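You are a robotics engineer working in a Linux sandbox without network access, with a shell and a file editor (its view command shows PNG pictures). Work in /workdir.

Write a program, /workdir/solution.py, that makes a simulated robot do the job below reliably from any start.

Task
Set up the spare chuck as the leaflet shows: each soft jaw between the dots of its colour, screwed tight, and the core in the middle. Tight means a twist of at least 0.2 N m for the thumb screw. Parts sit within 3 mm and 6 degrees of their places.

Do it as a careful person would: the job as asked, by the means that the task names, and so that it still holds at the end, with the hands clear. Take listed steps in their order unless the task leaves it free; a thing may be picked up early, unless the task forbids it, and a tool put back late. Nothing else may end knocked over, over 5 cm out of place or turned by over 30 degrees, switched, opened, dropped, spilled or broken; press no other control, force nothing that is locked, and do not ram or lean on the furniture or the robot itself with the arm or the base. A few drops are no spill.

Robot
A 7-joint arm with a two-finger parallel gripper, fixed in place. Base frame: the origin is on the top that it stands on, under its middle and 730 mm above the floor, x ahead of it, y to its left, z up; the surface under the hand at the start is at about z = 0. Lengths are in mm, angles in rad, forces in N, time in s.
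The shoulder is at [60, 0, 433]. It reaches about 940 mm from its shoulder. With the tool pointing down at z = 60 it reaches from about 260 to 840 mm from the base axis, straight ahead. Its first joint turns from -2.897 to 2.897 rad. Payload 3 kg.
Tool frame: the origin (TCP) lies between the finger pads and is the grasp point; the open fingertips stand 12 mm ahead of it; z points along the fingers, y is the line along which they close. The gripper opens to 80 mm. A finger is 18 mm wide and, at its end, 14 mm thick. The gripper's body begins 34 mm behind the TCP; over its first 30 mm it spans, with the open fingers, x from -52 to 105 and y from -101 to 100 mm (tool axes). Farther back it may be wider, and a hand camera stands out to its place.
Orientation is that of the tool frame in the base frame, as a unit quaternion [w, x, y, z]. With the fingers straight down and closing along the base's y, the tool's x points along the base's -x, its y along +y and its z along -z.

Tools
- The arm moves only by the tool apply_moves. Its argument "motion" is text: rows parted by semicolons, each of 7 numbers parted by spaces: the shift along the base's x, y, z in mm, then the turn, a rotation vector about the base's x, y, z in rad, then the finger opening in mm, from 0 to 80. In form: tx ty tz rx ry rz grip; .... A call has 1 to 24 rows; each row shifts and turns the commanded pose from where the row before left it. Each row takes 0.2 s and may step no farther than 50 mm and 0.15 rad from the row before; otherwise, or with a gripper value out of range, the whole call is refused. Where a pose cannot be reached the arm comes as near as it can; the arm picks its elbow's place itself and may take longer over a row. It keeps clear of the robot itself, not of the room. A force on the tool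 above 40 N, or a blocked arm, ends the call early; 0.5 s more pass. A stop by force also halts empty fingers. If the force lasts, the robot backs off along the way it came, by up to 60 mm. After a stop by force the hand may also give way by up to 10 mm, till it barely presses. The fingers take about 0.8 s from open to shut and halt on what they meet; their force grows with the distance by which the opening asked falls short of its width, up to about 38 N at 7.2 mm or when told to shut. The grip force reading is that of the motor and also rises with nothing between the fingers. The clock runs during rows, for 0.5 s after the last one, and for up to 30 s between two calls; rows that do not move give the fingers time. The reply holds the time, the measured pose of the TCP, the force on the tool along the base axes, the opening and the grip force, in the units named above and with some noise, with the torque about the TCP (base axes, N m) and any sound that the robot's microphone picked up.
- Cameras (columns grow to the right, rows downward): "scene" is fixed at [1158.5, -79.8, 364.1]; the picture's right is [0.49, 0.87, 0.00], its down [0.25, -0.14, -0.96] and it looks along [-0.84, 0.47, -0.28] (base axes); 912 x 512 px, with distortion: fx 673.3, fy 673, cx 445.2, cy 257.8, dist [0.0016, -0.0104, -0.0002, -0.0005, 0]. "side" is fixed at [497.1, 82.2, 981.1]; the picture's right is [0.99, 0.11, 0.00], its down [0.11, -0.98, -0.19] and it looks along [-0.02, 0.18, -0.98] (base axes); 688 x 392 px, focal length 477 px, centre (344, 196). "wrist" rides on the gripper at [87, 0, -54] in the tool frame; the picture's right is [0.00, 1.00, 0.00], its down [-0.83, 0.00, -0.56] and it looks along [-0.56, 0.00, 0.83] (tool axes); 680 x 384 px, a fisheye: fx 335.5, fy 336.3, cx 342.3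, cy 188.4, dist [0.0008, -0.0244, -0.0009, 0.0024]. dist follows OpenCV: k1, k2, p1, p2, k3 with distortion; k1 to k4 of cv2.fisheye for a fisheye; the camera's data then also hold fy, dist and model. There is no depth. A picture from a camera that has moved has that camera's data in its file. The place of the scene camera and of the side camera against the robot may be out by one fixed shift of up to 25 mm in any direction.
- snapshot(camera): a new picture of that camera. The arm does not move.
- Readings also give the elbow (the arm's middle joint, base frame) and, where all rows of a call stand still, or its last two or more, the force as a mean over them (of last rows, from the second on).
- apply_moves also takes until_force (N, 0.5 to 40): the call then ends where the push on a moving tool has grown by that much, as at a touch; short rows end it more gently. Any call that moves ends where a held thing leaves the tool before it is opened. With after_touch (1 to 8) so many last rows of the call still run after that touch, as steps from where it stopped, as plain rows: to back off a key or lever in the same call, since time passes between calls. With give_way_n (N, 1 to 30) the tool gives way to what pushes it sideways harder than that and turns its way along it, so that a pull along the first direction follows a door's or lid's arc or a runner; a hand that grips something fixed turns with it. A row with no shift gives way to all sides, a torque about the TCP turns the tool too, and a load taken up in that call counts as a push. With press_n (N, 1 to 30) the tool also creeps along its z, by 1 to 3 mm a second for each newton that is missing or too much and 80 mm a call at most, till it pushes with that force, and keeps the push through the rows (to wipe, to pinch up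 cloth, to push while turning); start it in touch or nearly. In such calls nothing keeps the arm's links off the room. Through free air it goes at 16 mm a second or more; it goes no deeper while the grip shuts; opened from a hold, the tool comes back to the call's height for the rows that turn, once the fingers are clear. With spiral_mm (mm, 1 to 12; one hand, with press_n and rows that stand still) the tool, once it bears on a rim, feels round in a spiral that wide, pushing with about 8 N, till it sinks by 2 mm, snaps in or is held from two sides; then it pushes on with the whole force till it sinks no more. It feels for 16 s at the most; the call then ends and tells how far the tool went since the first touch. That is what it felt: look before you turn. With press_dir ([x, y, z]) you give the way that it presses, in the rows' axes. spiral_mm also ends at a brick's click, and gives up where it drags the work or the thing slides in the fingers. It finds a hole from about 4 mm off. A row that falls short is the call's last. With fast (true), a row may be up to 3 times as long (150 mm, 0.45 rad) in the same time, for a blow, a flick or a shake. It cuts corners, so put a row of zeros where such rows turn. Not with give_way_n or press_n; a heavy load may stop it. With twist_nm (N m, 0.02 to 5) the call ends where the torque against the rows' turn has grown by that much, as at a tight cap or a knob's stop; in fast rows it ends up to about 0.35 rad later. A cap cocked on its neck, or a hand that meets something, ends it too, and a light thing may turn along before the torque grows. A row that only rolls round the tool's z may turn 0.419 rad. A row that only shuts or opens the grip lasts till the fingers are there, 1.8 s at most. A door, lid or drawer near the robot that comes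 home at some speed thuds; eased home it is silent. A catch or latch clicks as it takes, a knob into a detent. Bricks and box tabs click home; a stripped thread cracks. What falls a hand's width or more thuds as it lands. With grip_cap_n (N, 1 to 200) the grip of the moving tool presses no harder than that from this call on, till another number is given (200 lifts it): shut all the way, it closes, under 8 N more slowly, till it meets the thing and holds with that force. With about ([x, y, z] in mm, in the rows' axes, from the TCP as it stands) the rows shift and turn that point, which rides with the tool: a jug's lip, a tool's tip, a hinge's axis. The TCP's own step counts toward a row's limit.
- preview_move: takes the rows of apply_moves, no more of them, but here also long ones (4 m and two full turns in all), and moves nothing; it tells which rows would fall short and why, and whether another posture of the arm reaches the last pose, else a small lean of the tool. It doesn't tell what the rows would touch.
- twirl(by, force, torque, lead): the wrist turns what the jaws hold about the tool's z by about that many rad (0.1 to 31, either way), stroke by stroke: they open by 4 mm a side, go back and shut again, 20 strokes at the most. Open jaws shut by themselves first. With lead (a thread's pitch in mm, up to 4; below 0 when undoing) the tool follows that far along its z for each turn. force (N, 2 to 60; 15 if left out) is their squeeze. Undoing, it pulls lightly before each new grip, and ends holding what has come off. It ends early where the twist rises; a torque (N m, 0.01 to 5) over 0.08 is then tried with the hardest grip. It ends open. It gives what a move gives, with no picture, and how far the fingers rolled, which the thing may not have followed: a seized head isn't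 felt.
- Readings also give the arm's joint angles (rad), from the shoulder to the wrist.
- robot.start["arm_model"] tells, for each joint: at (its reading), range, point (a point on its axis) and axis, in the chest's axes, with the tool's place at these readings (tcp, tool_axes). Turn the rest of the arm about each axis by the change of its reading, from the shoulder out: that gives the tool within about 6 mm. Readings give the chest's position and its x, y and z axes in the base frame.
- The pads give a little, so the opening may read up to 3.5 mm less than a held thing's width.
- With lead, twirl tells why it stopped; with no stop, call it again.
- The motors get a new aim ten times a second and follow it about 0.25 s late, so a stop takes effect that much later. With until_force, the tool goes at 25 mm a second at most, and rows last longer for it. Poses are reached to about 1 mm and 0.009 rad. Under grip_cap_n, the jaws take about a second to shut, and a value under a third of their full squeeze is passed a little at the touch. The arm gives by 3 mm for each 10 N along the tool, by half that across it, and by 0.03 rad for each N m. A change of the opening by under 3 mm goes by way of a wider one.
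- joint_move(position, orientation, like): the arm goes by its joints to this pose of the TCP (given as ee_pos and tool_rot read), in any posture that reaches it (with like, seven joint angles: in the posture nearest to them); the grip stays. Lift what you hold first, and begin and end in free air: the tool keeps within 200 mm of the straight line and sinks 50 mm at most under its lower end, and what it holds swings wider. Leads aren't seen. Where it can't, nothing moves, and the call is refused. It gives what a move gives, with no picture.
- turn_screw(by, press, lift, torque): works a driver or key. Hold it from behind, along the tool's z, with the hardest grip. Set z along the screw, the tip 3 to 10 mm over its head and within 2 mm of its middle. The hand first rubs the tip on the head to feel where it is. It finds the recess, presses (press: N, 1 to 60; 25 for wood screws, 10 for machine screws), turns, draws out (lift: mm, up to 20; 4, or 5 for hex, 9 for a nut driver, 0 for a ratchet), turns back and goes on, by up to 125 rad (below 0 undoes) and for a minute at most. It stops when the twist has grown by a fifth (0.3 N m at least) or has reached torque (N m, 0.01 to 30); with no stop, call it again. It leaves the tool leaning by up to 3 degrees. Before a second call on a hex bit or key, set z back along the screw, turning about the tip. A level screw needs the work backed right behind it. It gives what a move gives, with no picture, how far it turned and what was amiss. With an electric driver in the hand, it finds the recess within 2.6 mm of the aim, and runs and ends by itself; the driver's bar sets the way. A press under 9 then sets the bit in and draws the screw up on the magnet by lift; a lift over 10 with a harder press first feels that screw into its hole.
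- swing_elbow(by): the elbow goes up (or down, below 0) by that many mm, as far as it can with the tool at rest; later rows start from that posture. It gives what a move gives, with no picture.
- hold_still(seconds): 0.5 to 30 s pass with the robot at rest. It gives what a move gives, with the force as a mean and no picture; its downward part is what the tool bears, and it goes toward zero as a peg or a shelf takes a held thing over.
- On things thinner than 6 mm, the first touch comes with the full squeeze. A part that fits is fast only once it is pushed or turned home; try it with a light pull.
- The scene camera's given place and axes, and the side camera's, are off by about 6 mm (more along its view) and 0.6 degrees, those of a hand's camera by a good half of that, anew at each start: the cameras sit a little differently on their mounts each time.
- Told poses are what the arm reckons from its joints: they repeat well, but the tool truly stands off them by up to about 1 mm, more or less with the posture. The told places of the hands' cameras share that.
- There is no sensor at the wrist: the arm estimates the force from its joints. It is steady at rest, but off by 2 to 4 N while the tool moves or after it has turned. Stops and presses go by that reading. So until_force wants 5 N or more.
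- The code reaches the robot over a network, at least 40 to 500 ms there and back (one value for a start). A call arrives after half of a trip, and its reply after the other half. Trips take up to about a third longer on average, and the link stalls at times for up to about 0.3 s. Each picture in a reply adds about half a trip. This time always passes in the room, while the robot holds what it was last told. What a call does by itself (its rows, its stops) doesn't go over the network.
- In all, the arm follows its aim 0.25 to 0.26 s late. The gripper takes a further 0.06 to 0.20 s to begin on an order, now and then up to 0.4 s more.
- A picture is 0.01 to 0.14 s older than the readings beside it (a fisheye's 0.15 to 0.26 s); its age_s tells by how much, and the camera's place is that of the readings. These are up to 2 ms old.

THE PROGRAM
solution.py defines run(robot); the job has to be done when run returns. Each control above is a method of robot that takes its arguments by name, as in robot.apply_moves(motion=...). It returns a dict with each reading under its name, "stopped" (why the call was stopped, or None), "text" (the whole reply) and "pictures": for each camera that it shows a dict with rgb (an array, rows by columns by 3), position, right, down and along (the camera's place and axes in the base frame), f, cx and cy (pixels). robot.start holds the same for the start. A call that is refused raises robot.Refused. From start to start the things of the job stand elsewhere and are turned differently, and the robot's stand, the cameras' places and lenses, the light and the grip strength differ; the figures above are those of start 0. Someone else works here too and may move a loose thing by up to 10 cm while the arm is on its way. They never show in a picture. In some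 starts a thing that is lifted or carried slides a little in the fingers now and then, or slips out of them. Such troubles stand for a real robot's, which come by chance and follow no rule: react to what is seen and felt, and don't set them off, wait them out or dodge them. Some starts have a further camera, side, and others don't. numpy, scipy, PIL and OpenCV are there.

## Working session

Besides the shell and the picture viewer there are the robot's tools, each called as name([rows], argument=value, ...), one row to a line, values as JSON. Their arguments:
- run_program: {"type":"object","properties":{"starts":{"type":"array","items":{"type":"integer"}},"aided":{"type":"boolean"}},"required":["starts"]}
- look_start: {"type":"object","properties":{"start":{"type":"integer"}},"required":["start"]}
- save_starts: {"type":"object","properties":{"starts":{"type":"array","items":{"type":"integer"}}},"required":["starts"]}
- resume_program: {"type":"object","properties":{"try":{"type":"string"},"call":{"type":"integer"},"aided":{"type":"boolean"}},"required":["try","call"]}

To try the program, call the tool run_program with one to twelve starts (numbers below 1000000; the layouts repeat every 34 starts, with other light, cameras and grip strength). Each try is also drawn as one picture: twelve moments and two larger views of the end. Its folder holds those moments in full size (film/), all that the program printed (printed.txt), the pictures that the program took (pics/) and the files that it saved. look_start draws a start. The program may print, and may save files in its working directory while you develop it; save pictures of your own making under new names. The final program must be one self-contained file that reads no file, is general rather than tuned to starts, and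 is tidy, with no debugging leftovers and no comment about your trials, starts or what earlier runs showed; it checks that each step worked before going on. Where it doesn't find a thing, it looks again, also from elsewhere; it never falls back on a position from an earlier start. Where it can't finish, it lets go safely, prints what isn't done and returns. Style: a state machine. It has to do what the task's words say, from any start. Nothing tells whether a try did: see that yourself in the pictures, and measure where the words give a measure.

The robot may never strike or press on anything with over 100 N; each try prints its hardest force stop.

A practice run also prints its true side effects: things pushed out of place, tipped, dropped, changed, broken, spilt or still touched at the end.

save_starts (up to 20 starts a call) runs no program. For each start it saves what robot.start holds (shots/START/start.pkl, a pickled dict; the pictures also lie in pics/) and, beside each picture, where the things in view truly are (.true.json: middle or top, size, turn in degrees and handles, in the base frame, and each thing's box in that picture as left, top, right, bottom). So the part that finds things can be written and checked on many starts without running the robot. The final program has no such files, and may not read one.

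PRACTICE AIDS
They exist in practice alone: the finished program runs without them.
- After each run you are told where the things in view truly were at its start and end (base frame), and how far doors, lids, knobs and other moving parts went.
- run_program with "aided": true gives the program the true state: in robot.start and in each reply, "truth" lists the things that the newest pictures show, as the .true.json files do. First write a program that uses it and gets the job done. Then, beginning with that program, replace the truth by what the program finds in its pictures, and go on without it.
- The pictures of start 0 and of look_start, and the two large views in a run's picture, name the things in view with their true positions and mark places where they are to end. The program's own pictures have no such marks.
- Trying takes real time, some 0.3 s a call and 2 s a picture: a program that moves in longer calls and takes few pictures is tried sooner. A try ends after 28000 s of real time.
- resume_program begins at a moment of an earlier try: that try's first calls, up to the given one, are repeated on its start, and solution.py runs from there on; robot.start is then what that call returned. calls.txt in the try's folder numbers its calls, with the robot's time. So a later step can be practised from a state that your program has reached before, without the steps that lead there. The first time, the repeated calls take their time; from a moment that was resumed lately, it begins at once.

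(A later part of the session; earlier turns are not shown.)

run_program(starts=[204,205,206,207,208,209,210,211,212,213,214,215])

```text
start 204: the program ran to its end; ended at 1205 s after 504 calls; force stops 0; side effects: none; picture: runs/027_start204/film.png
truly, at the start (base frame, mm): depth stop middle [714.0, 424.0, 28.0], turned 119.0 degrees; tenon block middle [434.0, 145.0, 11.0], turned -151.0 degrees; red soft jaw middle [222.0, 347.0, 20.0], turned -126.0 degrees; tenon block middle [105.0, 332.0, 19.0], turned -16.0 degrees; yellow soft jaw middle [170.0, 348.0, 20.0], turned 90.0 degrees; tenon block middle [294.0, 138.0, 6.0], turned -10.0 degrees; blue soft jaw middle [343.0, 366.0, 20.0], turned 67.0 degrees; round mould core middle [740.0, 370.0, 35.0], turned 0.0 degrees; thumb screw middle [640.0, 250.0, 33.0], turned 0.0 degrees; thumb screw middle [705.0, 250.0, 33.0], turned 0.0 degrees; thumb screw middle [770.0, 250.0, 33.0], turned 0.0 degrees; spare chuck middle [470.0, 290.0, 35.0], turned 0.0 degrees; chuck kit board middle [470.0, 320.0, 21.0], turned 0.0 degrees
truly, at the end (base frame, mm): depth stop middle [470.0, 290.0, 52.0], turned 136.0 degrees; tenon block middle [439.0, 271.0, 63.0], turned 120.0 degrees; red soft jaw middle [471.0, 339.0, 74.0], turned 90.0 degrees; tenon block middle [470.0, 326.0, 63.0], turned -180.0 degrees; yellow soft jaw middle [428.0, 266.0, 74.0], turned -150.0 degrees; tenon block middle [502.0, 271.0, 63.0], turned 60.0 degrees; blue soft jaw middle [513.0, 265.0, 74.0], turned -30.0 degrees; round mould core middle [470.0, 290.0, 98.0], turned -103.0 degrees; thumb screw middle [417.0, 259.0, 77.0], turned -3.0 degrees; thumb screw middle [523.0, 259.0, 77.0], turned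 -106.0 degrees; thumb screw middle [470.0, 351.0, 77.0], turned -67.0 degrees; spare chuck middle [470.0, 290.0, 35.0], turned 0.0 degrees; chuck kit board middle [470.0, 320.0, 21.0], turned 0.0 degrees; chuck leaflet middle [455.0, 592.0, 133.0], turned 0.0 degrees
depth stop: in place
pick: the fingers are 0 mm apart, not on the tenon block
tenon block at yellow: in place
tenon block at red: in place
tenon block at blue: in place
red soft jaw: in place
yellow soft jaw: in place
blue soft jaw: in place
thumb screw at blue: in place
thumb screw at blue: tight
thumb screw at red: in place
thumb screw at red: tight
thumb screw at yellow: in place
thumb screw at yellow: tight
core: in place
The chuck is set up.

start 205: the program ran to its end; ended at 1134 s after 456 calls; force stops 0; side effects: none; picture: runs/027_start205/film.png
truly, at the start (base frame, mm): depth stop middle [426.0, 118.0, 28.0], turned 133.0 degrees; tenon block middle [414.0, 333.0, 19.0], turned 81.0 degrees; red soft jaw middle [348.0, 665.0, 20.0], turned 0.0 degrees; tenon block middle [297.0, 542.0, 19.0], turned -24.0 degrees; yellow soft jaw middle [348.0, 730.0, 20.0], turned 0.0 degrees; tenon block middle [380.0, 772.0, 19.0], turned 94.0 degrees; blue soft jaw middle [331.0, 601.0, 20.0], turned -147.0 degrees; round mould core middle [370.0, 160.0, 35.0], turned -90.0 degrees; thumb screw middle [250.0, 260.0, 33.0], turned -90.0 degrees; thumb screw middle [266.0, 193.0, 33.0], turned -81.0 degrees; thumb screw middle [250.0, 130.0, 33.0], turned -90.0 degrees; lens cloth middle [393.0, -112.0, 20.0], its own corners [[483.0, -82.0, 1.0], [399.0, -130.0, 1.0], [257.0, -124.0, 1.0], [382.0, -77.0, 31.0]], 16% lying open
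truly, at the end (base frame, mm): depth stop middle [290.0, 430.0, 52.0], turned 169.0 degrees; tenon block middle [327.0, 429.0, 63.0], turned 90.0 degrees; red soft jaw middle [339.0, 430.0, 74.0], turned 0.0 degrees; tenon block middle [272.0, 462.0, 63.0], turned -150.0 degrees; yellow soft jaw middle [265.0, 472.0, 74.0], turned 121.0 degrees; tenon block middle [271.0, 398.0, 63.0], turned -30.0 degrees; blue soft jaw middle [266.0, 387.0, 74.0], turned -120.0 degrees; round mould core middle [289.0, 430.0, 98.0], turned -28.0 degrees; thumb screw middle [351.0, 430.0, 77.0], turned -152.0 degrees; thumb screw middle [260.0, 377.0, 77.0], turned -38.0 degrees; thumb screw middle [260.0, 483.0, 77.0], turned 123.0 degrees; spare chuck middle [290.0, 430.0, 35.0], turned -90.0 degrees; chuck kit board middle [320.0, 430.0, 21.0], turned -90.0 degrees; chuck leaflet middle [592.0, 475.0, 133.0], turned -90.0 degrees
depth stop: in place
tenon block at yellow: in place
tenon block at red: in place
tenon block at blue: in place
red soft jaw: in place
yellow soft jaw: in place
blue soft jaw: in place
thumb screw at blue: in place
thumb screw at blue: tight
thumb screw at red: in place
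thumb screw at red: tight
thumb screw at yellow: in place
thumb screw at yellow: tight
core: in place
The chuck is set up.

start 206: the program ran to its end; ended at 1131 s after 588 calls; force stops 0; side effects: none; picture: runs/027_start206/film.png
truly, at the start (base frame, mm): depth stop middle [274.0, -458.0, 28.0], turned -27.0 degrees; tenon block middle [729.0, -373.0, 19.0], turned 179.0 degrees; red soft jaw middle [615.0, -348.0, 20.0], turned -90.0 degrees; tenon block middle [666.0, -296.0, 19.0], turned -49.0 degrees; yellow soft jaw middle [680.0, -348.0, 20.0], turned -90.0 degrees; tenon block middle [714.0, -340.0, 19.0], turned 162.0 degrees; blue soft jaw middle [536.0, -333.0, 20.0], turned -57.0 degrees; round mould core middle [110.0, -370.0, 35.0], turned 180.0 degrees; thumb screw middle [210.0, -250.0, 33.0], turned -180.0 degrees; thumb screw middle [159.0, -267.0, 33.0], turned 81.0 degrees; thumb screw middle [80.0, -250.0, 33.0], turned -180.0 degrees; spare chuck middle [380.0, -290.0, 35.0], turned 180.0 degrees; chuck kit board middle [380.0, -320.0, 21.0], turned 180.0 degrees; chuck leaflet middle [380.0, -593.0, 133.0], turned 180.0 degrees
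truly, at the end (base frame, mm): depth stop middle [379.0, -290.0, 52.0], turned 34.0 degrees; tenon block middle [379.0, -327.0, 63.0], turned -180.0 degrees; red soft jaw middle [379.0, -340.0, 74.0], turned -90.0 degrees; tenon block middle [412.0, -272.0, 63.0], turned 120.0 degrees; yellow soft jaw middle [423.0, -266.0, 74.0], turned 31.0 degrees; tenon block middle [347.0, -272.0, 63.0], turned 150.0 degrees; blue soft jaw middle [337.0, -265.0, 74.0], turned 150.0 degrees; round mould core middle [110.0, -370.0, 35.0], turned -180.0 degrees; thumb screw middle [302.0, -158.0, 14.0], turned 162.0 degrees; thumb screw middle [327.0, -260.0, 77.0], turned 120.0 degrees; thumb screw middle [433.0, -260.0, 77.0], turned -20.0 degrees; chuck leaflet middle [380.0, -593.0, 133.0], turned 180.0 degrees; spare chuck middle [380.0, -290.0, 35.0], turned 180.0 degrees; chuck kit board middle [380.0, -320.0, 21.0], turned 180.0 degrees
depth stop: in place
the tenon block has slid in the fingers
insert: the tenon block is held by too little to be pushed in
tenon block at yellow: in place
tenon block at red: in place
tenon block at blue: in place
approach: the red soft jaw is not seen where it was
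red soft jaw: in place
yellow soft jaw: in place
blue soft jaw: in place
thumb screw at blue: in place
thumb screw at blue: tight
thumb screw at yellow: in place
thumb screw at yellow: tight
pick: lifting was stopped: stopped in row 9: the held thing left the tool; the commanded pose is now the measured one
approach: the thumb screw is not seen where it was
search: no thumb screw is to be found
Not done: thumb screw at red, core

start 207: the program ran to its end; ended at 1137 s after 434 calls; force stops 0; side effects: none; picture: runs/027_start207/film.png
truly, at the start (base frame, mm): depth stop middle [602.0, 196.0, 28.0], turned -56.0 degrees; tenon block middle [198.0, 168.0, 19.0], turned -110.0 degrees; red soft jaw middle [235.0, 348.0, 20.0], turned 90.0 degrees; tenon block middle [241.0, 411.0, 19.0], turned 54.0 degrees; yellow soft jaw middle [125.0, 330.0, 20.0], turned -89.0 degrees; tenon block middle [345.0, 332.0, 19.0], turned 41.0 degrees; blue soft jaw middle [300.0, 348.0, 20.0], turned 90.0 degrees; round mould core middle [729.0, 359.0, 35.0], turned -125.0 degrees; thumb screw middle [640.0, 250.0, 33.0], turned 0.0 degrees; thumb screw middle [705.0, 250.0, 33.0], turned 0.0 degrees; thumb screw middle [770.0, 250.0, 33.0], turned 0.0 degrees; chuck leaflet middle [470.0, 593.0, 133.0], turned 0.0 degrees
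truly, at the end (base frame, mm): depth stop middle [469.0, 289.0, 52.0], turned 30.0 degrees; tenon block middle [501.0, 271.0, 63.0], turned -121.0 degrees; red soft jaw middle [470.0, 339.0, 74.0], turned 90.0 degrees; tenon block middle [437.0, 271.0, 63.0], turned 30.0 degrees; yellow soft jaw middle [427.0, 264.0, 74.0], turned -150.0 degrees; tenon block middle [470.0, 327.0, 63.0], turned 179.0 degrees; blue soft jaw middle [512.0, 264.0, 74.0], turned -31.0 degrees; round mould core middle [470.0, 289.0, 98.0], turned 175.0 degrees; thumb screw middle [470.0, 350.0, 77.0], turned -53.0 degrees; thumb screw middle [522.0, 258.0, 77.0], turned -67.0 degrees; thumb screw middle [417.0, 259.0, 77.0], turned 15.0 degrees; spare chuck middle [470.0, 289.0, 35.0], turned 0.0 degrees; chuck kit board middle [470.0, 320.0, 21.0], turned 0.0 degrees; chuck leaflet middle [470.0, 593.0, 133.0], turned 0.0 degrees
depth stop: in place
tenon block at yellow: in place
tenon block at red: in place
tenon block at blue: in place
red soft jaw: in place
yellow soft jaw: in place
blue soft jaw: in place
thumb screw at blue: in place
thumb screw at blue: tight
thumb screw at red: in place
thumb screw at red: tight
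thumb screw at yellow: in place
thumb screw at yellow: tight
core: in place
The chuck is set up.

start 208: the program ran to its end; ended at 1102 s after 470 calls; force stops 0; side effects: none; picture: runs/027_start208/film.png
truly, at the start (base frame, mm): depth stop middle [798.0, 389.0, 28.0], turned 108.0 degrees; tenon block middle [373.0, 354.0, 19.0], turned -65.0 degrees; red soft jaw middle [235.0, 348.0, 20.0], turned 90.0 degrees; tenon block middle [489.0, 416.0, 19.0], turned 53.0 degrees; yellow soft jaw middle [99.0, 332.0, 20.0], turned 143.0 degrees; tenon block middle [73.0, 227.0, 19.0], turned -169.0 degrees; blue soft jaw middle [295.0, 335.0, 20.0], turned 31.0 degrees; round mould core middle [740.0, 370.0, 35.0], turned 0.0 degrees; thumb screw middle [640.0, 250.0, 33.0], turned 0.0 degrees; thumb screw middle [705.0, 250.0, 33.0], turned 0.0 degrees; thumb screw middle [770.0, 250.0, 33.0], turned 0.0 degrees; chuck leaflet middle [470.0, 593.0, 133.0], turned 0.0 degrees; spare chuck middle [470.0, 290.0, 35.0], turned 0.0 degrees; chuck kit board middle [470.0, 320.0, 21.0], turned 0.0 degrees
truly, at the end (base frame, mm): depth stop middle [470.0, 290.0, 52.0], turned -133.0 degrees; tenon block middle [470.0, 327.0, 63.0], turned -90.0 degrees; red soft jaw middle [470.0, 339.0, 74.0], turned 91.0 degrees; tenon block middle [502.0, 271.0, 63.0], turned -31.0 degrees; yellow soft jaw middle [427.0, 266.0, 74.0], turned -150.0 degrees; tenon block middle [438.0, 272.0, 63.0], turned 120.0 degrees; blue soft jaw middle [512.0, 264.0, 74.0], turned -31.0 degrees; round mould core middle [470.0, 290.0, 98.0], turned -105.0 degrees; thumb screw middle [470.0, 351.0, 77.0], turned -65.0 degrees; thumb screw middle [523.0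, 259.0, 77.0], turned -67.0 degrees; thumb screw middle [417.0, 259.0, 77.0], turned -9.0 degrees; spare chuck middle [470.0, 290.0, 35.0], turned 0.0 degrees; chuck kit board middle [470.0, 320.0, 21.0], turned 0.0 degrees; chuck leaflet middle [470.0, 593.0, 133.0], turned 0.0 degrees
depth stop: in place
insert: a move was stopped: the held thing left the tool; the commanded pose is now the measured one
tenon block at red: in place
tenon block at blue: in place
tenon block at yellow: in place
red soft jaw: in place
yellow soft jaw: in place
blue soft jaw: in place
thumb screw at blue: in place
thumb screw at blue: tight
thumb screw at red: in place
thumb screw at red: tight
thumb screw at yellow: in place
thumb screw at yellow: tight
core: in place
The chuck is set up.

start 209: the program ran to its end; ended at 1627 s after 578 calls; force stops 0; side effects: none; picture: runs/027_start209/film.png
truly, at the start (base frame, mm): depth stop middle [337.0, 234.0, 28.0], turned -145.0 degrees; tenon block middle [364.0, 187.0, 19.0], turned -18.0 degrees; red soft jaw middle [255.0, 367.0, 20.0], turned -87.0 degrees; tenon block middle [359.0, 344.0, 19.0], turned 52.0 degrees; yellow soft jaw middle [102.0, 358.0, 20.0], turned 38.0 degrees; tenon block middle [225.0, 192.0, 19.0], turned -130.0 degrees; blue soft jaw middle [300.0, 348.0, 20.0], turned 90.0 degrees; round mould core middle [740.0, 370.0, 35.0], turned 0.0 degrees; thumb screw middle [640.0, 250.0, 33.0], turned 0.0 degrees; thumb screw middle [705.0, 250.0, 33.0], turned 0.0 degrees; thumb screw middle [770.0, 250.0, 33.0], turned 0.0 degrees; spare chuck middle [470.0, 290.0, 35.0], turned 0.0 degrees; chuck kit board middle [470.0, 320.0, 21.0], turned 0.0 degrees; chuck leaflet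 middle [470.0, 601.0, 133.0], turned 0.0 degrees
truly, at the end (base frame, mm): depth stop middle [469.0, 289.0, 52.0], turned 123.0 degrees; tenon block middle [469.0, 326.0, 63.0], turned -1.0 degrees; red soft jaw middle [470.0, 338.0, 74.0], turned 89.0 degrees; tenon block middle [501.0, 270.0, 63.0], turned -121.0 degrees; yellow soft jaw middle [426.0, 265.0, 74.0], turned -151.0 degrees; tenon block middle [437.0, 271.0, 63.0], turned -151.0 degrees; blue soft jaw middle [511.0, 264.0, 74.0], turned -30.0 degrees; round mould core middle [469.0, 290.0, 98.0], turned 135.0 degrees; thumb screw middle [470.0, 350.0, 77.0], turned -49.0 degrees; thumb screw middle [522.0, 258.0, 77.0], turned -65.0 degrees; thumb screw middle [416.0, 259.0, 77.0], turned -76.0 degrees; spare chuck middle [469.0, 289.0, 35.0], turned -1.0 degrees; chuck kit board middle [470.0, 320.0, 21.0], turned 0.0 degrees; chuck leaflet middle [470.0, 601.0, 133.0], turned 0.0 degrees
depth stop: in place
tenon block at blue: in place
tenon block at yellow: in place
tenon block at red: in place
insert: a move was stopped: the held thing left the tool; the commanded pose is now the measured one
red soft jaw: in place
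yellow soft jaw: in place
insert: a move was stopped: the held thing left the tool; the commanded pose is now the measured one
blue soft jaw: in place
thumb screw at blue: in place
thumb screw at blue: tight
thumb screw at red: in place
thumb screw at red: tight
pick: lifting was stopped: stopped in row 7: the held thing left the tool; the commanded pose is now the measured one
thumb screw at yellow: in place
thumb screw at yellow: tight
core: in place
The chuck is set up.

start 210: the program ran to its end; ended at 634 s after 364 calls; force stops 0; side effects: none; picture: runs/027_start210/film.png
truly, at the start (base frame, mm): depth stop middle [593.0, 415.0, 28.0], turned -89.0 degrees; tenon block middle [218.0, 269.0, 19.0], turned 117.0 degrees; red soft jaw middle [215.0, 359.0, 20.0], turned 96.0 degrees; tenon block middle [263.0, 369.0, 19.0], turned -41.0 degrees; yellow soft jaw middle [89.0, 363.0, 20.0], turned -89.0 degrees; tenon block middle [435.0, 396.0, 19.0], turned -1.0 degrees; blue soft jaw middle [300.0, 348.0, 20.0], turned 90.0 degrees; round mould core middle [740.0, 370.0, 35.0], turned 0.0 degrees; thumb screw middle [640.0, 250.0, 33.0], turned 0.0 degrees; thumb screw middle [705.0, 250.0, 33.0], turned 0.0 degrees; thumb screw middle [770.0, 250.0, 33.0], turned 0.0 degrees; spare chuck middle [470.0, 290.0, 35.0], turned 0.0 degrees; chuck kit board middle [470.0, 320.0, 21.0], turned 0.0 degrees; chuck leaflet middle [470.0, 593.0, 133.0], turned 0.0 degrees
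truly, at the end (base frame, mm): depth stop middle [470.0, 289.0, 52.0], turned -19.0 degrees; tenon block middle [471.0, 326.0, 63.0], turned 0.0 degrees; red soft jaw middle [215.0, 359.0, 20.0], turned 96.0 degrees; tenon block middle [401.0, 229.0, 14.0], turned -43.0 degrees; yellow soft jaw middle [89.0, 363.0, 20.0], turned -89.0 degrees; tenon block middle [502.0, 272.0, 63.0], turned -120.0 degrees; blue soft jaw middle [300.0, 348.0, 20.0], turned 90.0 degrees; round mould core middle [740.0, 370.0, 35.0], turned 0.0 degrees; thumb screw middle [640.0, 250.0, 33.0], turned 0.0 degrees; thumb screw middle [705.0, 250.0, 33.0], turned 0.0 degrees; thumb screw middle [770.0, 250.0, 33.0], turned 0.0 degrees; spare chuck middle [470.0, 290.0, 35.0], turned 0.0 degrees; chuck kit board middle [470.0, 320.0, 21.0], turned 0.0 degrees; chuck leaflet middle [470.0, 593.0, 133.0], turned 0.0 degrees
depth stop: in place
pick: lifting was stopped: stopped in row 6: the held thing left the tool; the commanded pose is now the measured one
tenon block at red: in place
tenon block at blue: in place
set_down: a move was stopped: the held thing left the tool; the commanded pose is now the measured one
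set_down: no clear route
insert: a move was stopped: the held thing left the tool; the commanded pose is now the measured one
choose: no way to take the tenon block as it was seen
choose: no way to take the tenon block as it was seen
choose: no way to take the tenon block as it was seen
choose: no way to take the tenon block as it was seen
choose: no way to take the tenon block as it was seen
choose: no way to take the tenon block as it was seen
choose: no way to take the tenon block as it was seen
choose: no way to take the tenon block as it was seen
choose: no way to take the tenon block as it was seen
Not done: tenon block at yellow, red soft jaw, yellow soft jaw, blue soft jaw, thumb screw at red, thumb screw at yellow, thumb screw at blue, core

start 211: the program ran to its end; ended at 1366 s after 565 calls; force stops 0; side effects: none; picture: runs/027_start211/film.png
truly, at the start (base frame, mm): depth stop middle [599.0, 367.0, 28.0], turned 121.0 degrees; tenon block middle [365.0, 226.0, 19.0], turned 175.0 degrees; red soft jaw middle [234.0, 363.0, 20.0], turned 139.0 degrees; tenon block middle [405.0, 426.0, 19.0], turned 44.0 degrees; yellow soft jaw middle [102.0, 355.0, 20.0], turned -170.0 degrees; tenon block middle [89.0, 247.0, 19.0], turned 40.0 degrees; blue soft jaw middle [320.0, 355.0, 20.0], turned -29.0 degrees; round mould core middle [754.0, 383.0, 35.0], turned -23.0 degrees; thumb screw middle [640.0, 250.0, 33.0], turned 0.0 degrees; thumb screw middle [705.0, 250.0, 33.0], turned 0.0 degrees; thumb screw middle [770.0, 250.0, 33.0], turned 0.0 degrees; spare chuck middle [470.0, 290.0, 35.0], turned 0.0 degrees; chuck kit board middle [470.0, 320.0, 21.0], turned 0.0 degrees
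truly, at the end (base frame, mm): depth stop middle [471.0, 290.0, 52.0], turned -169.0 degrees; tenon block middle [470.0, 327.0, 63.0], turned -180.0 degrees; red soft jaw middle [470.0, 339.0, 74.0], turned 90.0 degrees; tenon block middle [438.0, 271.0, 63.0], turned 120.0 degrees; yellow soft jaw middle [428.0, 265.0, 74.0], turned -150.0 degrees; tenon block middle [502.0, 271.0, 63.0], turned 150.0 degrees; blue soft jaw middle [513.0, 266.0, 74.0], turned -30.0 degrees; round mould core middle [470.0, 289.0, 98.0], turned -128.0 degrees; thumb screw middle [470.0, 350.0, 77.0], turned -49.0 degrees; thumb screw middle [523.0, 259.0, 77.0], turned -63.0 degrees; thumb screw middle [417.0, 259.0, 77.0], turned 17.0 degrees; spare chuck middle [470.0, 289.0, 35.0], turned 0.0 degrees; chuck kit board middle [470.0, 320.0, 21.0], turned 0.0 degrees; chuck leaflet middle [474.0, 595.0, 133.0], turned -1.0 degrees
depth stop: in place
tenon block at yellow: in place
tenon block at red: in place
tenon block at blue: in place
pick: the fingers are 0 mm apart, not on the red soft jaw
red soft jaw: in place
yellow soft jaw: in place
insert: a move was stopped: the held thing left the tool; the commanded pose is now the measured one
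pick: lifting was stopped: stopped in row 8: the held thing left the tool; the commanded pose is now the measured one
blue soft jaw: in place
thumb screw at blue: in place
thumb screw at blue: tight
thumb screw at red: in place
thumb screw at red: tight
thumb screw at yellow: in place
thumb screw at yellow: tight
core: in place
The chuck is set up.

start 212: the program ran to its end; ended at 1124 s after 444 calls; force stops 0; side effects: none; picture: runs/027_start212/film.png
truly, at the start (base frame, mm): depth stop middle [405.0, 170.0, 28.0], turned 43.0 degrees; tenon block middle [350.0, 455.0, 19.0], turned -174.0 degrees; red soft jaw middle [227.0, 329.0, 20.0], turned 113.0 degrees; tenon block middle [445.0, 389.0, 19.0], turned -116.0 degrees; yellow soft jaw middle [170.0, 348.0, 20.0], turned 90.0 degrees; tenon block middle [101.0, 280.0, 19.0], turned -36.0 degrees; blue soft jaw middle [316.0, 333.0, 20.0], turned -95.0 degrees; round mould core middle [740.0, 370.0, 35.0], turned 0.0 degrees; thumb screw middle [640.0, 250.0, 33.0], turned 0.0 degrees; thumb screw middle [705.0, 250.0, 33.0], turned 0.0 degrees; thumb screw middle [770.0, 250.0, 33.0], turned 0.0 degrees; chuck leaflet middle [482.0, 597.0, 133.0], turned 0.0 degrees; spare chuck middle [470.0, 290.0, 35.0], turned 0.0 degrees; chuck kit board middle [470.0, 320.0, 21.0], turned 0.0 degrees
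truly, at the end (base frame, mm): depth stop middle [470.0, 289.0, 52.0], turned 72.0 degrees; tenon block middle [470.0, 327.0, 63.0], turned -180.0 degrees; red soft jaw middle [470.0, 340.0, 74.0], turned 91.0 degrees; tenon block middle [502.0, 270.0, 63.0], turned -30.0 degrees; yellow soft jaw middle [427.0, 265.0, 74.0], turned -151.0 degrees; tenon block middle [438.0, 272.0, 63.0], turned -60.0 degrees; blue soft jaw middle [513.0, 265.0, 74.0], turned -30.0 degrees; round mould core middle [470.0, 290.0, 98.0], turned -90.0 degrees; thumb screw middle [470.0, 351.0, 77.0], turned -38.0 degrees; thumb screw middle [523.0, 259.0, 77.0], turned -50.0 degrees; thumb screw middle [417.0, 259.0, 77.0], turned -9.0 degrees; spare chuck middle [470.0, 290.0, 35.0], turned 0.0 degrees; chuck kit board middle [470.0, 320.0, 21.0], turned 0.0 degrees; chuck leaflet middle [482.0, 597.0, 133.0], turned 0.0 degrees
depth stop: in place
tenon block at blue: in place
tenon block at yellow: in place
tenon block at red: in place
red soft jaw: in place
yellow soft jaw: in place
blue soft jaw: in place
thumb screw at blue: in place
thumb screw at blue: tight
thumb screw at red: in place
thumb screw at red: tight
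thumb screw at yellow: in place
thumb screw at yellow: tight
core: in place
The chuck is set up.

start 213: the program ran to its end; ended at 1161 s after 459 calls; force stops 0; side effects: none; picture: runs/027_start213/film.png
truly, at the start (base frame, mm): depth stop middle [560.0, 446.0, 28.0], turned -178.0 degrees; tenon block middle [230.0, 139.0, 6.0], turned 139.0 degrees; red soft jaw middle [235.0, 348.0, 20.0], turned 90.0 degrees; tenon block middle [303.0, 444.0, 19.0], turned -64.0 degrees; yellow soft jaw middle [76.0, 360.0, 20.0], turned -91.0 degrees; tenon block middle [273.0, 263.0, 19.0], turned 115.0 degrees; blue soft jaw middle [318.0, 336.0, 20.0], turned -39.0 degrees; round mould core middle [740.0, 370.0, 35.0], turned 0.0 degrees; thumb screw middle [640.0, 250.0, 33.0], turned 0.0 degrees; thumb screw middle [705.0, 250.0, 33.0], turned 0.0 degrees; thumb screw middle [770.0, 250.0, 33.0], turned 0.0 degrees
truly, at the end (base frame, mm): depth stop middle [470.0, 289.0, 52.0], turned -92.0 degrees; tenon block middle [502.0, 271.0, 63.0], turned -30.0 degrees; red soft jaw middle [470.0, 338.0, 74.0], turned 89.0 degrees; tenon block middle [438.0, 271.0, 63.0], turned 30.0 degrees; yellow soft jaw middle [427.0, 265.0, 74.0], turned -150.0 degrees; tenon block middle [470.0, 326.0, 63.0], turned 90.0 degrees; blue soft jaw middle [513.0, 265.0, 74.0], turned -30.0 degrees; round mould core middle [469.0, 289.0, 98.0], turned -103.0 degrees; thumb screw middle [470.0, 350.0, 77.0], turned -64.0 degrees; thumb screw middle [523.0, 259.0, 77.0], turned -67.0 degrees; thumb screw middle [417.0, 259.0, 77.0], turned 4.0 degrees; spare chuck middle [470.0, 289.0, 35.0], turned 0.0 degrees; chuck kit board middle [470.0,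 320.0, 21.0], turned 0.0 degrees; chuck leaflet middle [470.0, 593.0, 133.0], turned 0.0 degrees
depth stop: in place
tenon block at yellow: in place
tenon block at red: in place
tenon block at blue: in place
red soft jaw: in place
yellow soft jaw: in place
blue soft jaw: in place
thumb screw at blue: in place
thumb screw at blue: tight
thumb screw at red: in place
thumb screw at red: tight
thumb screw at yellow: in place
thumb screw at yellow: tight
core: in place
The chuck is set up.

start 214: the program ran to its end; ended at 1147 s after 435 calls; force stops 0; side effects: none; picture: runs/027_start214/film.png
truly, at the start (base frame, mm): depth stop middle [608.0, 186.0, 28.0], turned -113.0 degrees; tenon block middle [603.0, 324.0, 19.0], turned 125.0 degrees; red soft jaw middle [251.0, 343.0, 20.0], turned 93.0 degrees; tenon block middle [401.0, 444.0, 19.0], turned -17.0 degrees; yellow soft jaw middle [135.0, 357.0, 20.0], turned 168.0 degrees; tenon block middle [140.0, 434.0, 19.0], turned -21.0 degrees; blue soft jaw middle [307.0, 362.0, 20.0], turned 106.0 degrees; round mould core middle [740.0, 370.0, 35.0], turned 0.0 degrees; thumb screw middle [638.0, 267.0, 33.0], turned 118.0 degrees; thumb screw middle [705.0, 250.0, 33.0], turned 0.0 degrees; thumb screw middle [770.0, 250.0, 33.0], turned 0.0 degrees; chuck leaflet middle [470.0, 593.0, 133.0], turned 0.0 degrees
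truly, at the end (base frame, mm): depth stop middle [470.0, 290.0, 52.0], turned -114.0 degrees; tenon block middle [438.0, 271.0, 63.0], turned 120.0 degrees; red soft jaw middle [470.0, 339.0, 74.0], turned 90.0 degrees; tenon block middle [502.0, 271.0, 63.0], turned 60.0 degrees; yellow soft jaw middle [427.0, 265.0, 74.0], turned -150.0 degrees; tenon block middle [470.0, 326.0, 63.0], turned -90.0 degrees; blue soft jaw middle [513.0, 265.0, 74.0], turned -30.0 degrees; round mould core middle [470.0, 289.0, 98.0], turned -103.0 degrees; thumb screw middle [470.0, 351.0, 77.0], turned 143.0 degrees; thumb screw middle [417.0, 259.0, 77.0], turned -7.0 degrees; thumb screw middle [523.0, 259.0, 77.0], turned 3.0 degrees; spare chuck middle [470.0, 290.0, 35.0], turned 0.0 degrees; chuck kit board middle [470.0, 320.0, 21.0], turned 0.0 degrees; chuck leaflet middle [470.0, 593.0, 133.0], turned 0.0 degrees
depth stop: in place
tenon block at blue: in place
tenon block at yellow: in place
tenon block at red: in place
red soft jaw: in place
yellow soft jaw: in place
blue soft jaw: in place
thumb screw at red: in place
thumb screw at red: tight
thumb screw at blue: in place
thumb screw at blue: tight
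thumb screw at yellow: in place
thumb screw at yellow: tight
core: in place
The chuck is set up.

start 215: the program ran to its end; ended at 1104 s after 484 calls; force stops 0; side effects: none; picture: runs/027_start215/film.png
truly, at the start (base frame, mm): depth stop middle [602.0, 192.0, 28.0], turned 114.0 degrees; tenon block middle [113.0, 289.0, 19.0], turned 156.0 degrees; red soft jaw middle [235.0, 348.0, 20.0], turned 90.0 degrees; tenon block middle [413.0, 185.0, 19.0], turned -82.0 degrees; yellow soft jaw middle [79.0, 350.0, 20.0], turned 30.0 degrees; tenon block middle [323.0, 272.0, 19.0], turned 26.0 degrees; blue soft jaw middle [293.0, 339.0, 20.0], turned -8.0 degrees; round mould core middle [746.0, 357.0, 35.0], turned -55.0 degrees; thumb screw middle [640.0, 250.0, 33.0], turned 0.0 degrees; thumb screw middle [705.0, 250.0, 33.0], turned 0.0 degrees; thumb screw middle [765.0, 231.0, 33.0], turned -101.0 degrees; spare chuck middle [470.0, 290.0, 35.0], turned 0.0 degrees; chuck kit board middle [470.0, 320.0, 21.0], turned 0.0 degrees; chuck leaflet middle [470.0, 593.0, 133.0], turned 0.0 degrees
truly, at the end (base frame, mm): depth stop middle [470.0, 289.0, 52.0], turned 50.0 degrees; tenon block middle [437.0, 271.0, 63.0], turned -60.0 degrees; red soft jaw middle [470.0, 338.0, 74.0], turned 90.0 degrees; tenon block middle [470.0, 326.0, 63.0], turned -90.0 degrees; yellow soft jaw middle [427.0, 264.0, 74.0], turned -150.0 degrees; tenon block middle [502.0, 270.0, 63.0], turned -29.0 degrees; blue soft jaw middle [513.0, 264.0, 74.0], turned -28.0 degrees; round mould core middle [469.0, 289.0, 98.0], turned -144.0 degrees; thumb screw middle [417.0, 259.0, 77.0], turned -13.0 degrees; thumb screw middle [470.0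, 350.0, 77.0], turned -65.0 degrees; thumb screw middle [522.0, 258.0, 77.0], turned -155.0 degrees; spare chuck middle [470.0, 289.0, 35.0], turned 0.0 degrees; chuck kit board middle [470.0, 320.0, 21.0], turned 0.0 degrees; chuck leaflet middle [470.0, 593.0, 133.0], turned 0.0 degrees
depth stop: in place
tenon block at blue: in place
pick: the fingers are 0 mm apart, not on the tenon block
tenon block at yellow: in place
tenon block at red: in place
red soft jaw: in place
yellow soft jaw: in place
blue soft jaw: in place
thumb screw at blue: in place
thumb screw at blue: tight
thumb screw at red: in place
thumb screw at red: tight
thumb screw at yellow: in place
thumb screw at yellow: tight
core: in place
The chuck is set up.
```

```bash
cd /workdir; ls; wc -l src/*; cat runs/027_start206/printed.txt; echo ----; cat runs/027_start210/printed.txt; ls runs/027_start206/pics | tail -30
```

```text
build.sh
cal0.npy
chk.py
collect.py
data.py
dev.py
e1.py
ed.py
ev.sh
exlib.py
final_v1.py
geo.py
inhand.pkl
lib.py
log.txt
meas.py
mont.py
ns.py
o1.txt
o2.txt
pics
pr.sh
prof.py
rows.npy
rp.py
runs
shots
solution.py
src
src_v18
src_v20
src_v21
src_v22
start0
t1.py
t10.py
t11.py
t12.py
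t13.py
t14.py
t15.py
t16.py
t17.py
t18.py
t19.py
t2.py
t20.py
t21.py
t22.py
t23.py
t24.py
t25.py
t26.py
t27.py
t28.py
t29.py
t3.py
t30.py
t31.py
t32.py
t33.py
t34.py
t35.py
t36.py
t37.py
t38.py
t39.py
t4.py
t40.py
t41.py
t42.py
t43.py
t5.py
t6.py
t7.py
t8.py
t9.py
tab.py
ten_a.pkl
ten_b.pkl
ten_c.pkl
ten_d.pkl
tools_truth.py
unused.py
viz.py
x1.py
x2.py
   218 src/a_geometry.py
   117 src/b_kit.py
   100 src/c_arm.py
    83 src/d_scene.py
   266 src/e_pictures.py
   206 src/f_parts.py
   148 src/g_motion.py
   319 src/h_transfers.py
   576 src/j_job.py
  2033 total
depth stop: in place
the tenon block has slid in the fingers
insert: the tenon block is held by too little to be pushed in
tenon block at yellow: in place
tenon block at red: in place
tenon block at blue: in place
approach: the red soft jaw is not seen where it was
red soft jaw: in place
yellow soft jaw: in place
blue soft jaw: in place
thumb screw at blue: in place
thumb screw at blue: tight
thumb screw at yellow: in place
thumb screw at yellow: tight
pick: lifting was stopped: stopped in row 9: the held thing left the tool; the commanded pose is now the measured one
approach: the thumb screw is not seen where it was
search: no thumb screw is to be found
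Not done: thumb screw at red, core
----
depth stop: in place
pick: lifting was stopped: stopped in row 6: the held thing left the tool; the commanded pose is now the measured one
tenon block at red: in place
tenon block at blue: in place
set_down: a move was stopped: the held thing left the tool; the commanded pose is now the measured one
set_down: no clear route
insert: a move was stopped: the held thing left the tool; the commanded pose is now the measured one
choose: no way to take the tenon block as it was seen
choose: no way to take the tenon block as it was seen
choose: no way to take the tenon block as it was seen
choose: no way to take the tenon block as it was seen
choose: no way to take the tenon block as it was seen
choose: no way to take the tenon block as it was seen
choose: no way to take the tenon block as it was seen
choose: no way to take the tenon block as it was seen
choose: no way to take the tenon block as it was seen
Not done: tenon block at yellow, red soft jaw, yellow soft jaw, blue soft jaw, thumb screw at red, thumb screw at yellow, thumb screw at blue, core
592_wrist.json
592_wrist.png
595_wrist.json
595_wrist.png
598_wrist.json
598_wrist.png
602_wrist.json
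602_wrist.png
605_wrist.json
605_wrist.png
608_wrist.json
608_wrist.png
611_wrist.json
611_wrist.png
614_wrist.json
614_wrist.png
617_wrist.json
617_wrist.png
620_wrist.json
620_wrist.png
623_wrist.json
623_wrist.png
626_wrist.json
626_wrist.png
630_wrist.json
630_wrist.png
633_wrist.json
633_wrist.png
636_wrist.json
636_wrist.png
```

```bash
cd /workdir; cat src/f_parts.py
```

```text
# ---------------------------------------------------------------------------------------------
# Finding the parts
# ---------------------------------------------------------------------------------------------

SPOT_SIZES = {"copper": 16, "red": 13, "blue": 13, "yellow": 11, "black": 10, "steel": 6}    # large parts first
WORK_AREA = Box((-560, 560), (-340, 330), (-50, 200))     # in the board's frame
WHITE_PAPER = Shape(Box((-62, 62), (-131, -104), (0, 50)), Box((-222, 222), (198, 330), (0, 50)))
FARTHEST_SIGHT = 450
BENCH_FLOORS, CHUCK_FLOORS = (0, BOARD_TOP), (CHUCK_FACE, MASTER_TOP, JAW_TOP)


@dataclass
class Sighting:
    part: Part
    quality: float      # how well the pictures agree with the part's edges and colour, up to 1
    support: float      # the same summed along the edges; it decides between rivals


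def merits(part, view, shifts=np.zeros((1, 3))):
    """For each shift of a part and each of its edge points, how well the picture agrees."""
    picture, outline = view.picture, view.outline(part)
    if not len(outline.points):
        return np.zeros((len(shifts), 0))
    eye = inward(part.pose, picture.eye)
    side = unit(np.cross(outline.tangents, outline.points - eye)) * max(2.2 * picture.scale_at(part.position), 1.5)
    probes = outline.points + np.stack([side, -side])
    inside = part.shape.hides(eye, eye + 2 * (probes - eye))
    moves = picture.project(part.position + shifts) - picture.project(part.position)
    tint = sample(picture.colours[part.kind.colour], picture.project(outward(part.pose, probes)) + moves[:, None, None])
    edge = picture.edginess(outline.pixels + moves[:, None], outline.normals)
    within, rim = tint.max(1) * (0.25 + 0.75 * edge), (edge + (tint * np.where(inside, 1, -1)).sum(1)) / 2
    return np.where(inside.all(0), within, rim)


def top_sides(tenon, view):
    """How clearly a picture shows each side of a tenon block's upper face that is in view."""
    corners = outward(tenon.pose, grid(*[(-1, 1)] * 3) * tenon.shape.solids[0].half)
    corners = corners[np.argsort(corners[:, 2])[4:]]
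    corners = corners[np.argsort(np.arctan2(*(corners - tenon.position)[:, :2].T))]
    sides = [line(corners[index - 1], corners[index], 6) for index in range(4)]
    return [view.picture.edginess(*view.picture.trace(*side)).mean() for side in sides if view.shows(side[0]).all()]


def appraise(part, views):
    points = [merits(part, view)[0] for view in views]
    lengths = [4 * view.picture.scale_at(part.position) for view in views]
    support = np.mean([(merit - 0.4).sum() * length for merit, length in zip(points, lengths)])
    points = np.concatenate(points)
    quality = points.sum() / (len(points) + 3)
    if part.kind is TENON:      # its colour tells little, so its upper face must be outlined all round
        faintest = [min(sides) for sides in (top_sides(part, view) for view in views) if len(sides) > 1]
        quality = (quality + np.mean(faintest or 0)) / 2
    return Sighting(part, quality, support)


def spots(picture, colour, scene):
    """Points on the lines of sight to part-sized spots of a colour."""
    def around(image, radius):
        ring = np.round(circle(radius / 2, (0, 0, 0), 8)[0][:, :2]).astype(int)
        return [np.roll(image, step, (0, 1)) for step in ring]

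    size, steps = SPOT_SIZES[colour], np.arange(-380, 380, 2.0)
    plane = (grid(steps, steps, [30]) + picture.eye * (1, 1, 0)).reshape(len(steps), len(steps), 3)
    pixels = picture.project(plane)
    likely = cv2.GaussianBlur(sample(picture.colours[colour], pixels) * picture.frames(plane), (0, 0), size / 4)
    if colour == "black":
        likely -= np.mean(around(likely, 22), 0)
    if colour == "steel":       # grey with edges, or with other colours, all round it
        grey = cv2.GaussianBlur(sample(picture.colours["grey"], pixels), (0, 0), size / 4)
        edges = np.sqrt(sample(picture.tensor[..., 0] + picture.tensor[..., 2], pixels))
        walls = np.max([around(edges, radius) for radius in range(4, 17)], 0).min(0)
        walled = cv2.GaussianBlur(np.tanh(np.maximum(walls - edges, 0) / 0.03), (0, 0), 1.2)
        likely = np.maximum(likely * walled, likely - np.max(around(grey, 18), 0))
    points = plane[(likely > 0.3) & (likely == cv2.dilate(likely, np.ones((size + 1, size + 1))))]
    keep = WORK_AREA.distance(inward(scene.board.pose, points)) < 0
    keep &= np.linalg.norm(points - picture.eye, axis=1) < FARTHEST_SIGHT
    return points[keep & View(picture, [scene.stand, scene.leaflet]).shows(points)]


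def resting_parts(kind, eye, spot, floors, scene):
    """For each way of resting and each floor, the part at all its yaws on the line of sight to a spot."""
    for rest in kind.rests:
        lowest = (kind.shape.surface(4) @ rest[2]).min()
        middle = rest @ kind.showy
        upright = abs(rest[2, 2]) > 0.99
        if kind is SCREW and rest[2, 2] > 0.99:     # it hangs in its rack by the collar
            lowest -= 1
        count = 1 if upright and kind.is_round else 24 if kind.is_round else 6 if upright and kind is TENON else 12
        turns = turn(Z, np.arange(count) * np.pi / 12)
        for floor in floors:
            seen = eye + (spot - eye) * (floor - lowest + middle[2] - eye[2]) / (spot[2] - eye[2])
            if scene.bears(seen, floor, 14):
                yield floor, seen, [Part(kind.shape, pose(seen - yaw @ middle, yaw @ rest), kind) for yaw in turns]


def colour_round(point, colour, views):
    """The most of a colour that is seen round a point, as a mean over the views that show it."""
    ring, pictures = circle(3, point, 6)[0], [view.picture for view in views if view.shows(point)]
    return np.mean([sample(picture.colours[colour], picture.project(ring)).max() for picture in pictures])


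def is_credible(part, floor, scene, views):
    """Whether a part rests on its floor, clear of the chuck, and nearly all of it is in some picture."""
    skin = part.skin(8)
    return (scene.bears(part.position, floor, 5) and scene.chuck.distance(skin).min() > -4
            and any(View(view.picture).shows(skin).mean() > 0.75 for view in views))


def recognise(kinds, spot, picture, pictures, lost, scene, known):
    """Sightings that explain a spot in one picture and agree with the others."""
    obstacles = [scene.stand, scene.board, scene.chuck] + known
    colour, first = kinds[0].colour, View(picture, obstacles, spot)
    views = [first] + [View(other, obstacles, spot) for other in pictures if other is not picture
                       and other.frames(spot) and np.linalg.norm(spot - other.eye) < FARTHEST_SIGHT]
    offsets = np.arange(-6, 7) * max(1.5 * picture.scale_at(spot), SPOT_SIZES[colour] / 7)
    shifts, rough, sightings = grid(offsets, offsets, [0]), [], []

    def best_shifted(part):
        scores = (merits(part, first, shifts) - 0.25).sum(1)
        return scores.max(), replace(part, pose=shifted(part.pose, shifts[scores.argmax()]))

    for kind in kinds:
        floors = BENCH_FLOORS + CHUCK_FLOORS * (kind in lost)
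        for floor, seen, parts in resting_parts(kind, picture.eye, spot, floors, scene):
            if first.shows(seen) and colour_round(seen, colour, views) > 0.45:
                rough.append((*max(map(best_shifted, parts), key=lambda entry: entry[0]), floor))
    rough.sort(key=lambda entry: -entry[0])
    for score, part, floor in rough[:5]:
        if score > max(0.5 * rough[0][0], 2):
            part = best_shifted(fit_edges(part, views, on_the_level(4, 0.15), (5, 3)))[1]
            part = fit_edges(part, views, on_the_level(4, 0.15), (5, 3, 2))
            if is_credible(part, floor, scene, views):
                sightings += [appraise(twin, views) for twin in look_alikes(part, views)]
    for sighting in sightings if colour == "steel" else []:     # print and chance corners can pass for a tenon block
        witnesses = sum(len(top_sides(sighting.part, view)) == 4 for view in views)
        sighting.quality -= 0.3 * (witnesses < min(2, len(pictures)))
        sighting.quality -= 0.15 * (WHITE_PAPER.distance(inward(scene.board.pose, sighting.part.position)) < 0)
    return sightings


def look_alikes(part, views):
    """A part and the poses that are easily taken for its own."""
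    def turned(axis, angle):
        return replace(part, pose=part.pose @ pose(rotation=turn(axis, angle)))

    if part.shape is JAW_SHAPE:                                             # its holes may be elsewhere
        return [part] + [turned(axis, np.pi) for axis in (X, Y, Z)]
    if part.kind is TENON and part.lies and part.position[2] > MASTER_TOP:  # an end may have dipped into a pocket
        return [part] + [fit_edges(turned(X, dip), views, on_the_level(3, 0.1), (6, 3, 2)) for dip in (-0.42, 0.42)]
    return [part]


def find_parts(pictures, kinds, scene, lost=(), near=None, least=0.5, known=()):
    """Sightings of loose parts of these kinds but for those known, anywhere or within near = (point, radius).

    Parts of the kinds that are lost may lie on the chuck as well as on the bench.
    """
    found, taken = [], list(known) + [scene.fitted(seat) for seat in scene.seats if seat.filled]
    for colour in SPOT_SIZES:
        wanted, rivals = [kind for kind in kinds if kind.colour == colour], []
        clues = [(spot, picture) for picture in pictures if wanted for spot in spots(picture, colour, scene)]
        for spot, picture in sorted(clues, key=lambda clue: np.linalg.norm(clue[0] - clue[1].eye)):
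            if near and np.linalg.norm(np.cross(near[0] - picture.eye, unit(spot - picture.eye))) > near[1]:
                continue
            sure = taken + [rival.part for rival in rivals if rival.quality > 0.62]
            if not any(part.kind.colour == colour and part.hides(picture.eye, 2 * spot - picture.eye) for part in sure):
                rivals += recognise(wanted, spot, picture, pictures, lost, scene, taken)
        for rival in sorted(rivals, key=lambda rival: -rival.support):
            if near and np.linalg.norm(rival.part.position - near[0]) > near[1] + 20:
                continue
            inside = outward(rival.part.pose, np.array(rival.part.kind.holds))
            if rival.quality > least and all(body.distance(inside).min() > 4 and rival.part.distance(body.position) > 2
                                             for body in [scene.chuck, scene.board] + taken):
                found.append(rival)
                taken.append(rival.part)
    return found


def find_in_hand(part, picture, tool):
    """A held part as a picture shows it. It may have slid or pivoted between the pads, if that fits clearly better."""
    views, (ahead, across, _, tcp) = [View(picture, of_hand=True)], tool[:3].T
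    ways = np.r_[np.c_[[ahead, across, Z], np.zeros((3, 3))],
                 [np.r_[np.cross(axis, part.position - tcp), axis] for axis in (across, np.cross(across, Z))]]
    sight, foot = unit(part.position - picture.eye), np.array([[0, 0, part.shape.surface(6)[:, 2].min()]])

    def doubt(rival):
        """Of a move that the picture shows badly, as it runs along the line of sight."""
        if part.kind is TENON:
            return 0.02 * abs((rival.position - part.position) @ sight)
        move = (outward(rival.pose, foot) - outward(part.pose, foot))[0]
        return 0.02 * max(abs(move @ sight) - 1.5 * np.linalg.norm(np.cross(move, sight)), 0)

    def sharpness(rival, bonus=0):
        outline = views[0].outline(rival)
        return (picture.edginess(outline.pixels, outline.normals, 0.06).sum() + bonus) / (len(outline.points) + 3)

    unmoved = fit_edges(part, views, np.diag([0.35, 0.3, 0.7, 0.008, 0.002]) @ ways, (6, 3.5, 2))
    rivals = [(sharpness(unmoved, 5) + 0.02, unmoved)]
    for slide, pivot in grid(np.arange(-3, 13, 3), np.arange(-4, 5) * 0.11):
        start = replace(part, pose=pose(tcp - slide * Z, turn(across, pivot)) @ pose(-tcp) @ part.pose)
        rival = fit_edges(start, views, np.diag([0.6, 0.3, 2, 0.1, 0.02 * part.kind.is_round]) @ ways, (7, 4, 3, 2))
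        change = np.linalg.norm(np.r_[rival.position - part.position, 30 * turn_between(part.pose, rival.pose)])
        rivals.append((sharpness(rival) - 0.004 * change - doubt(rival), rival))
    return max(rivals, key=lambda rival: rival[0])[1]
```

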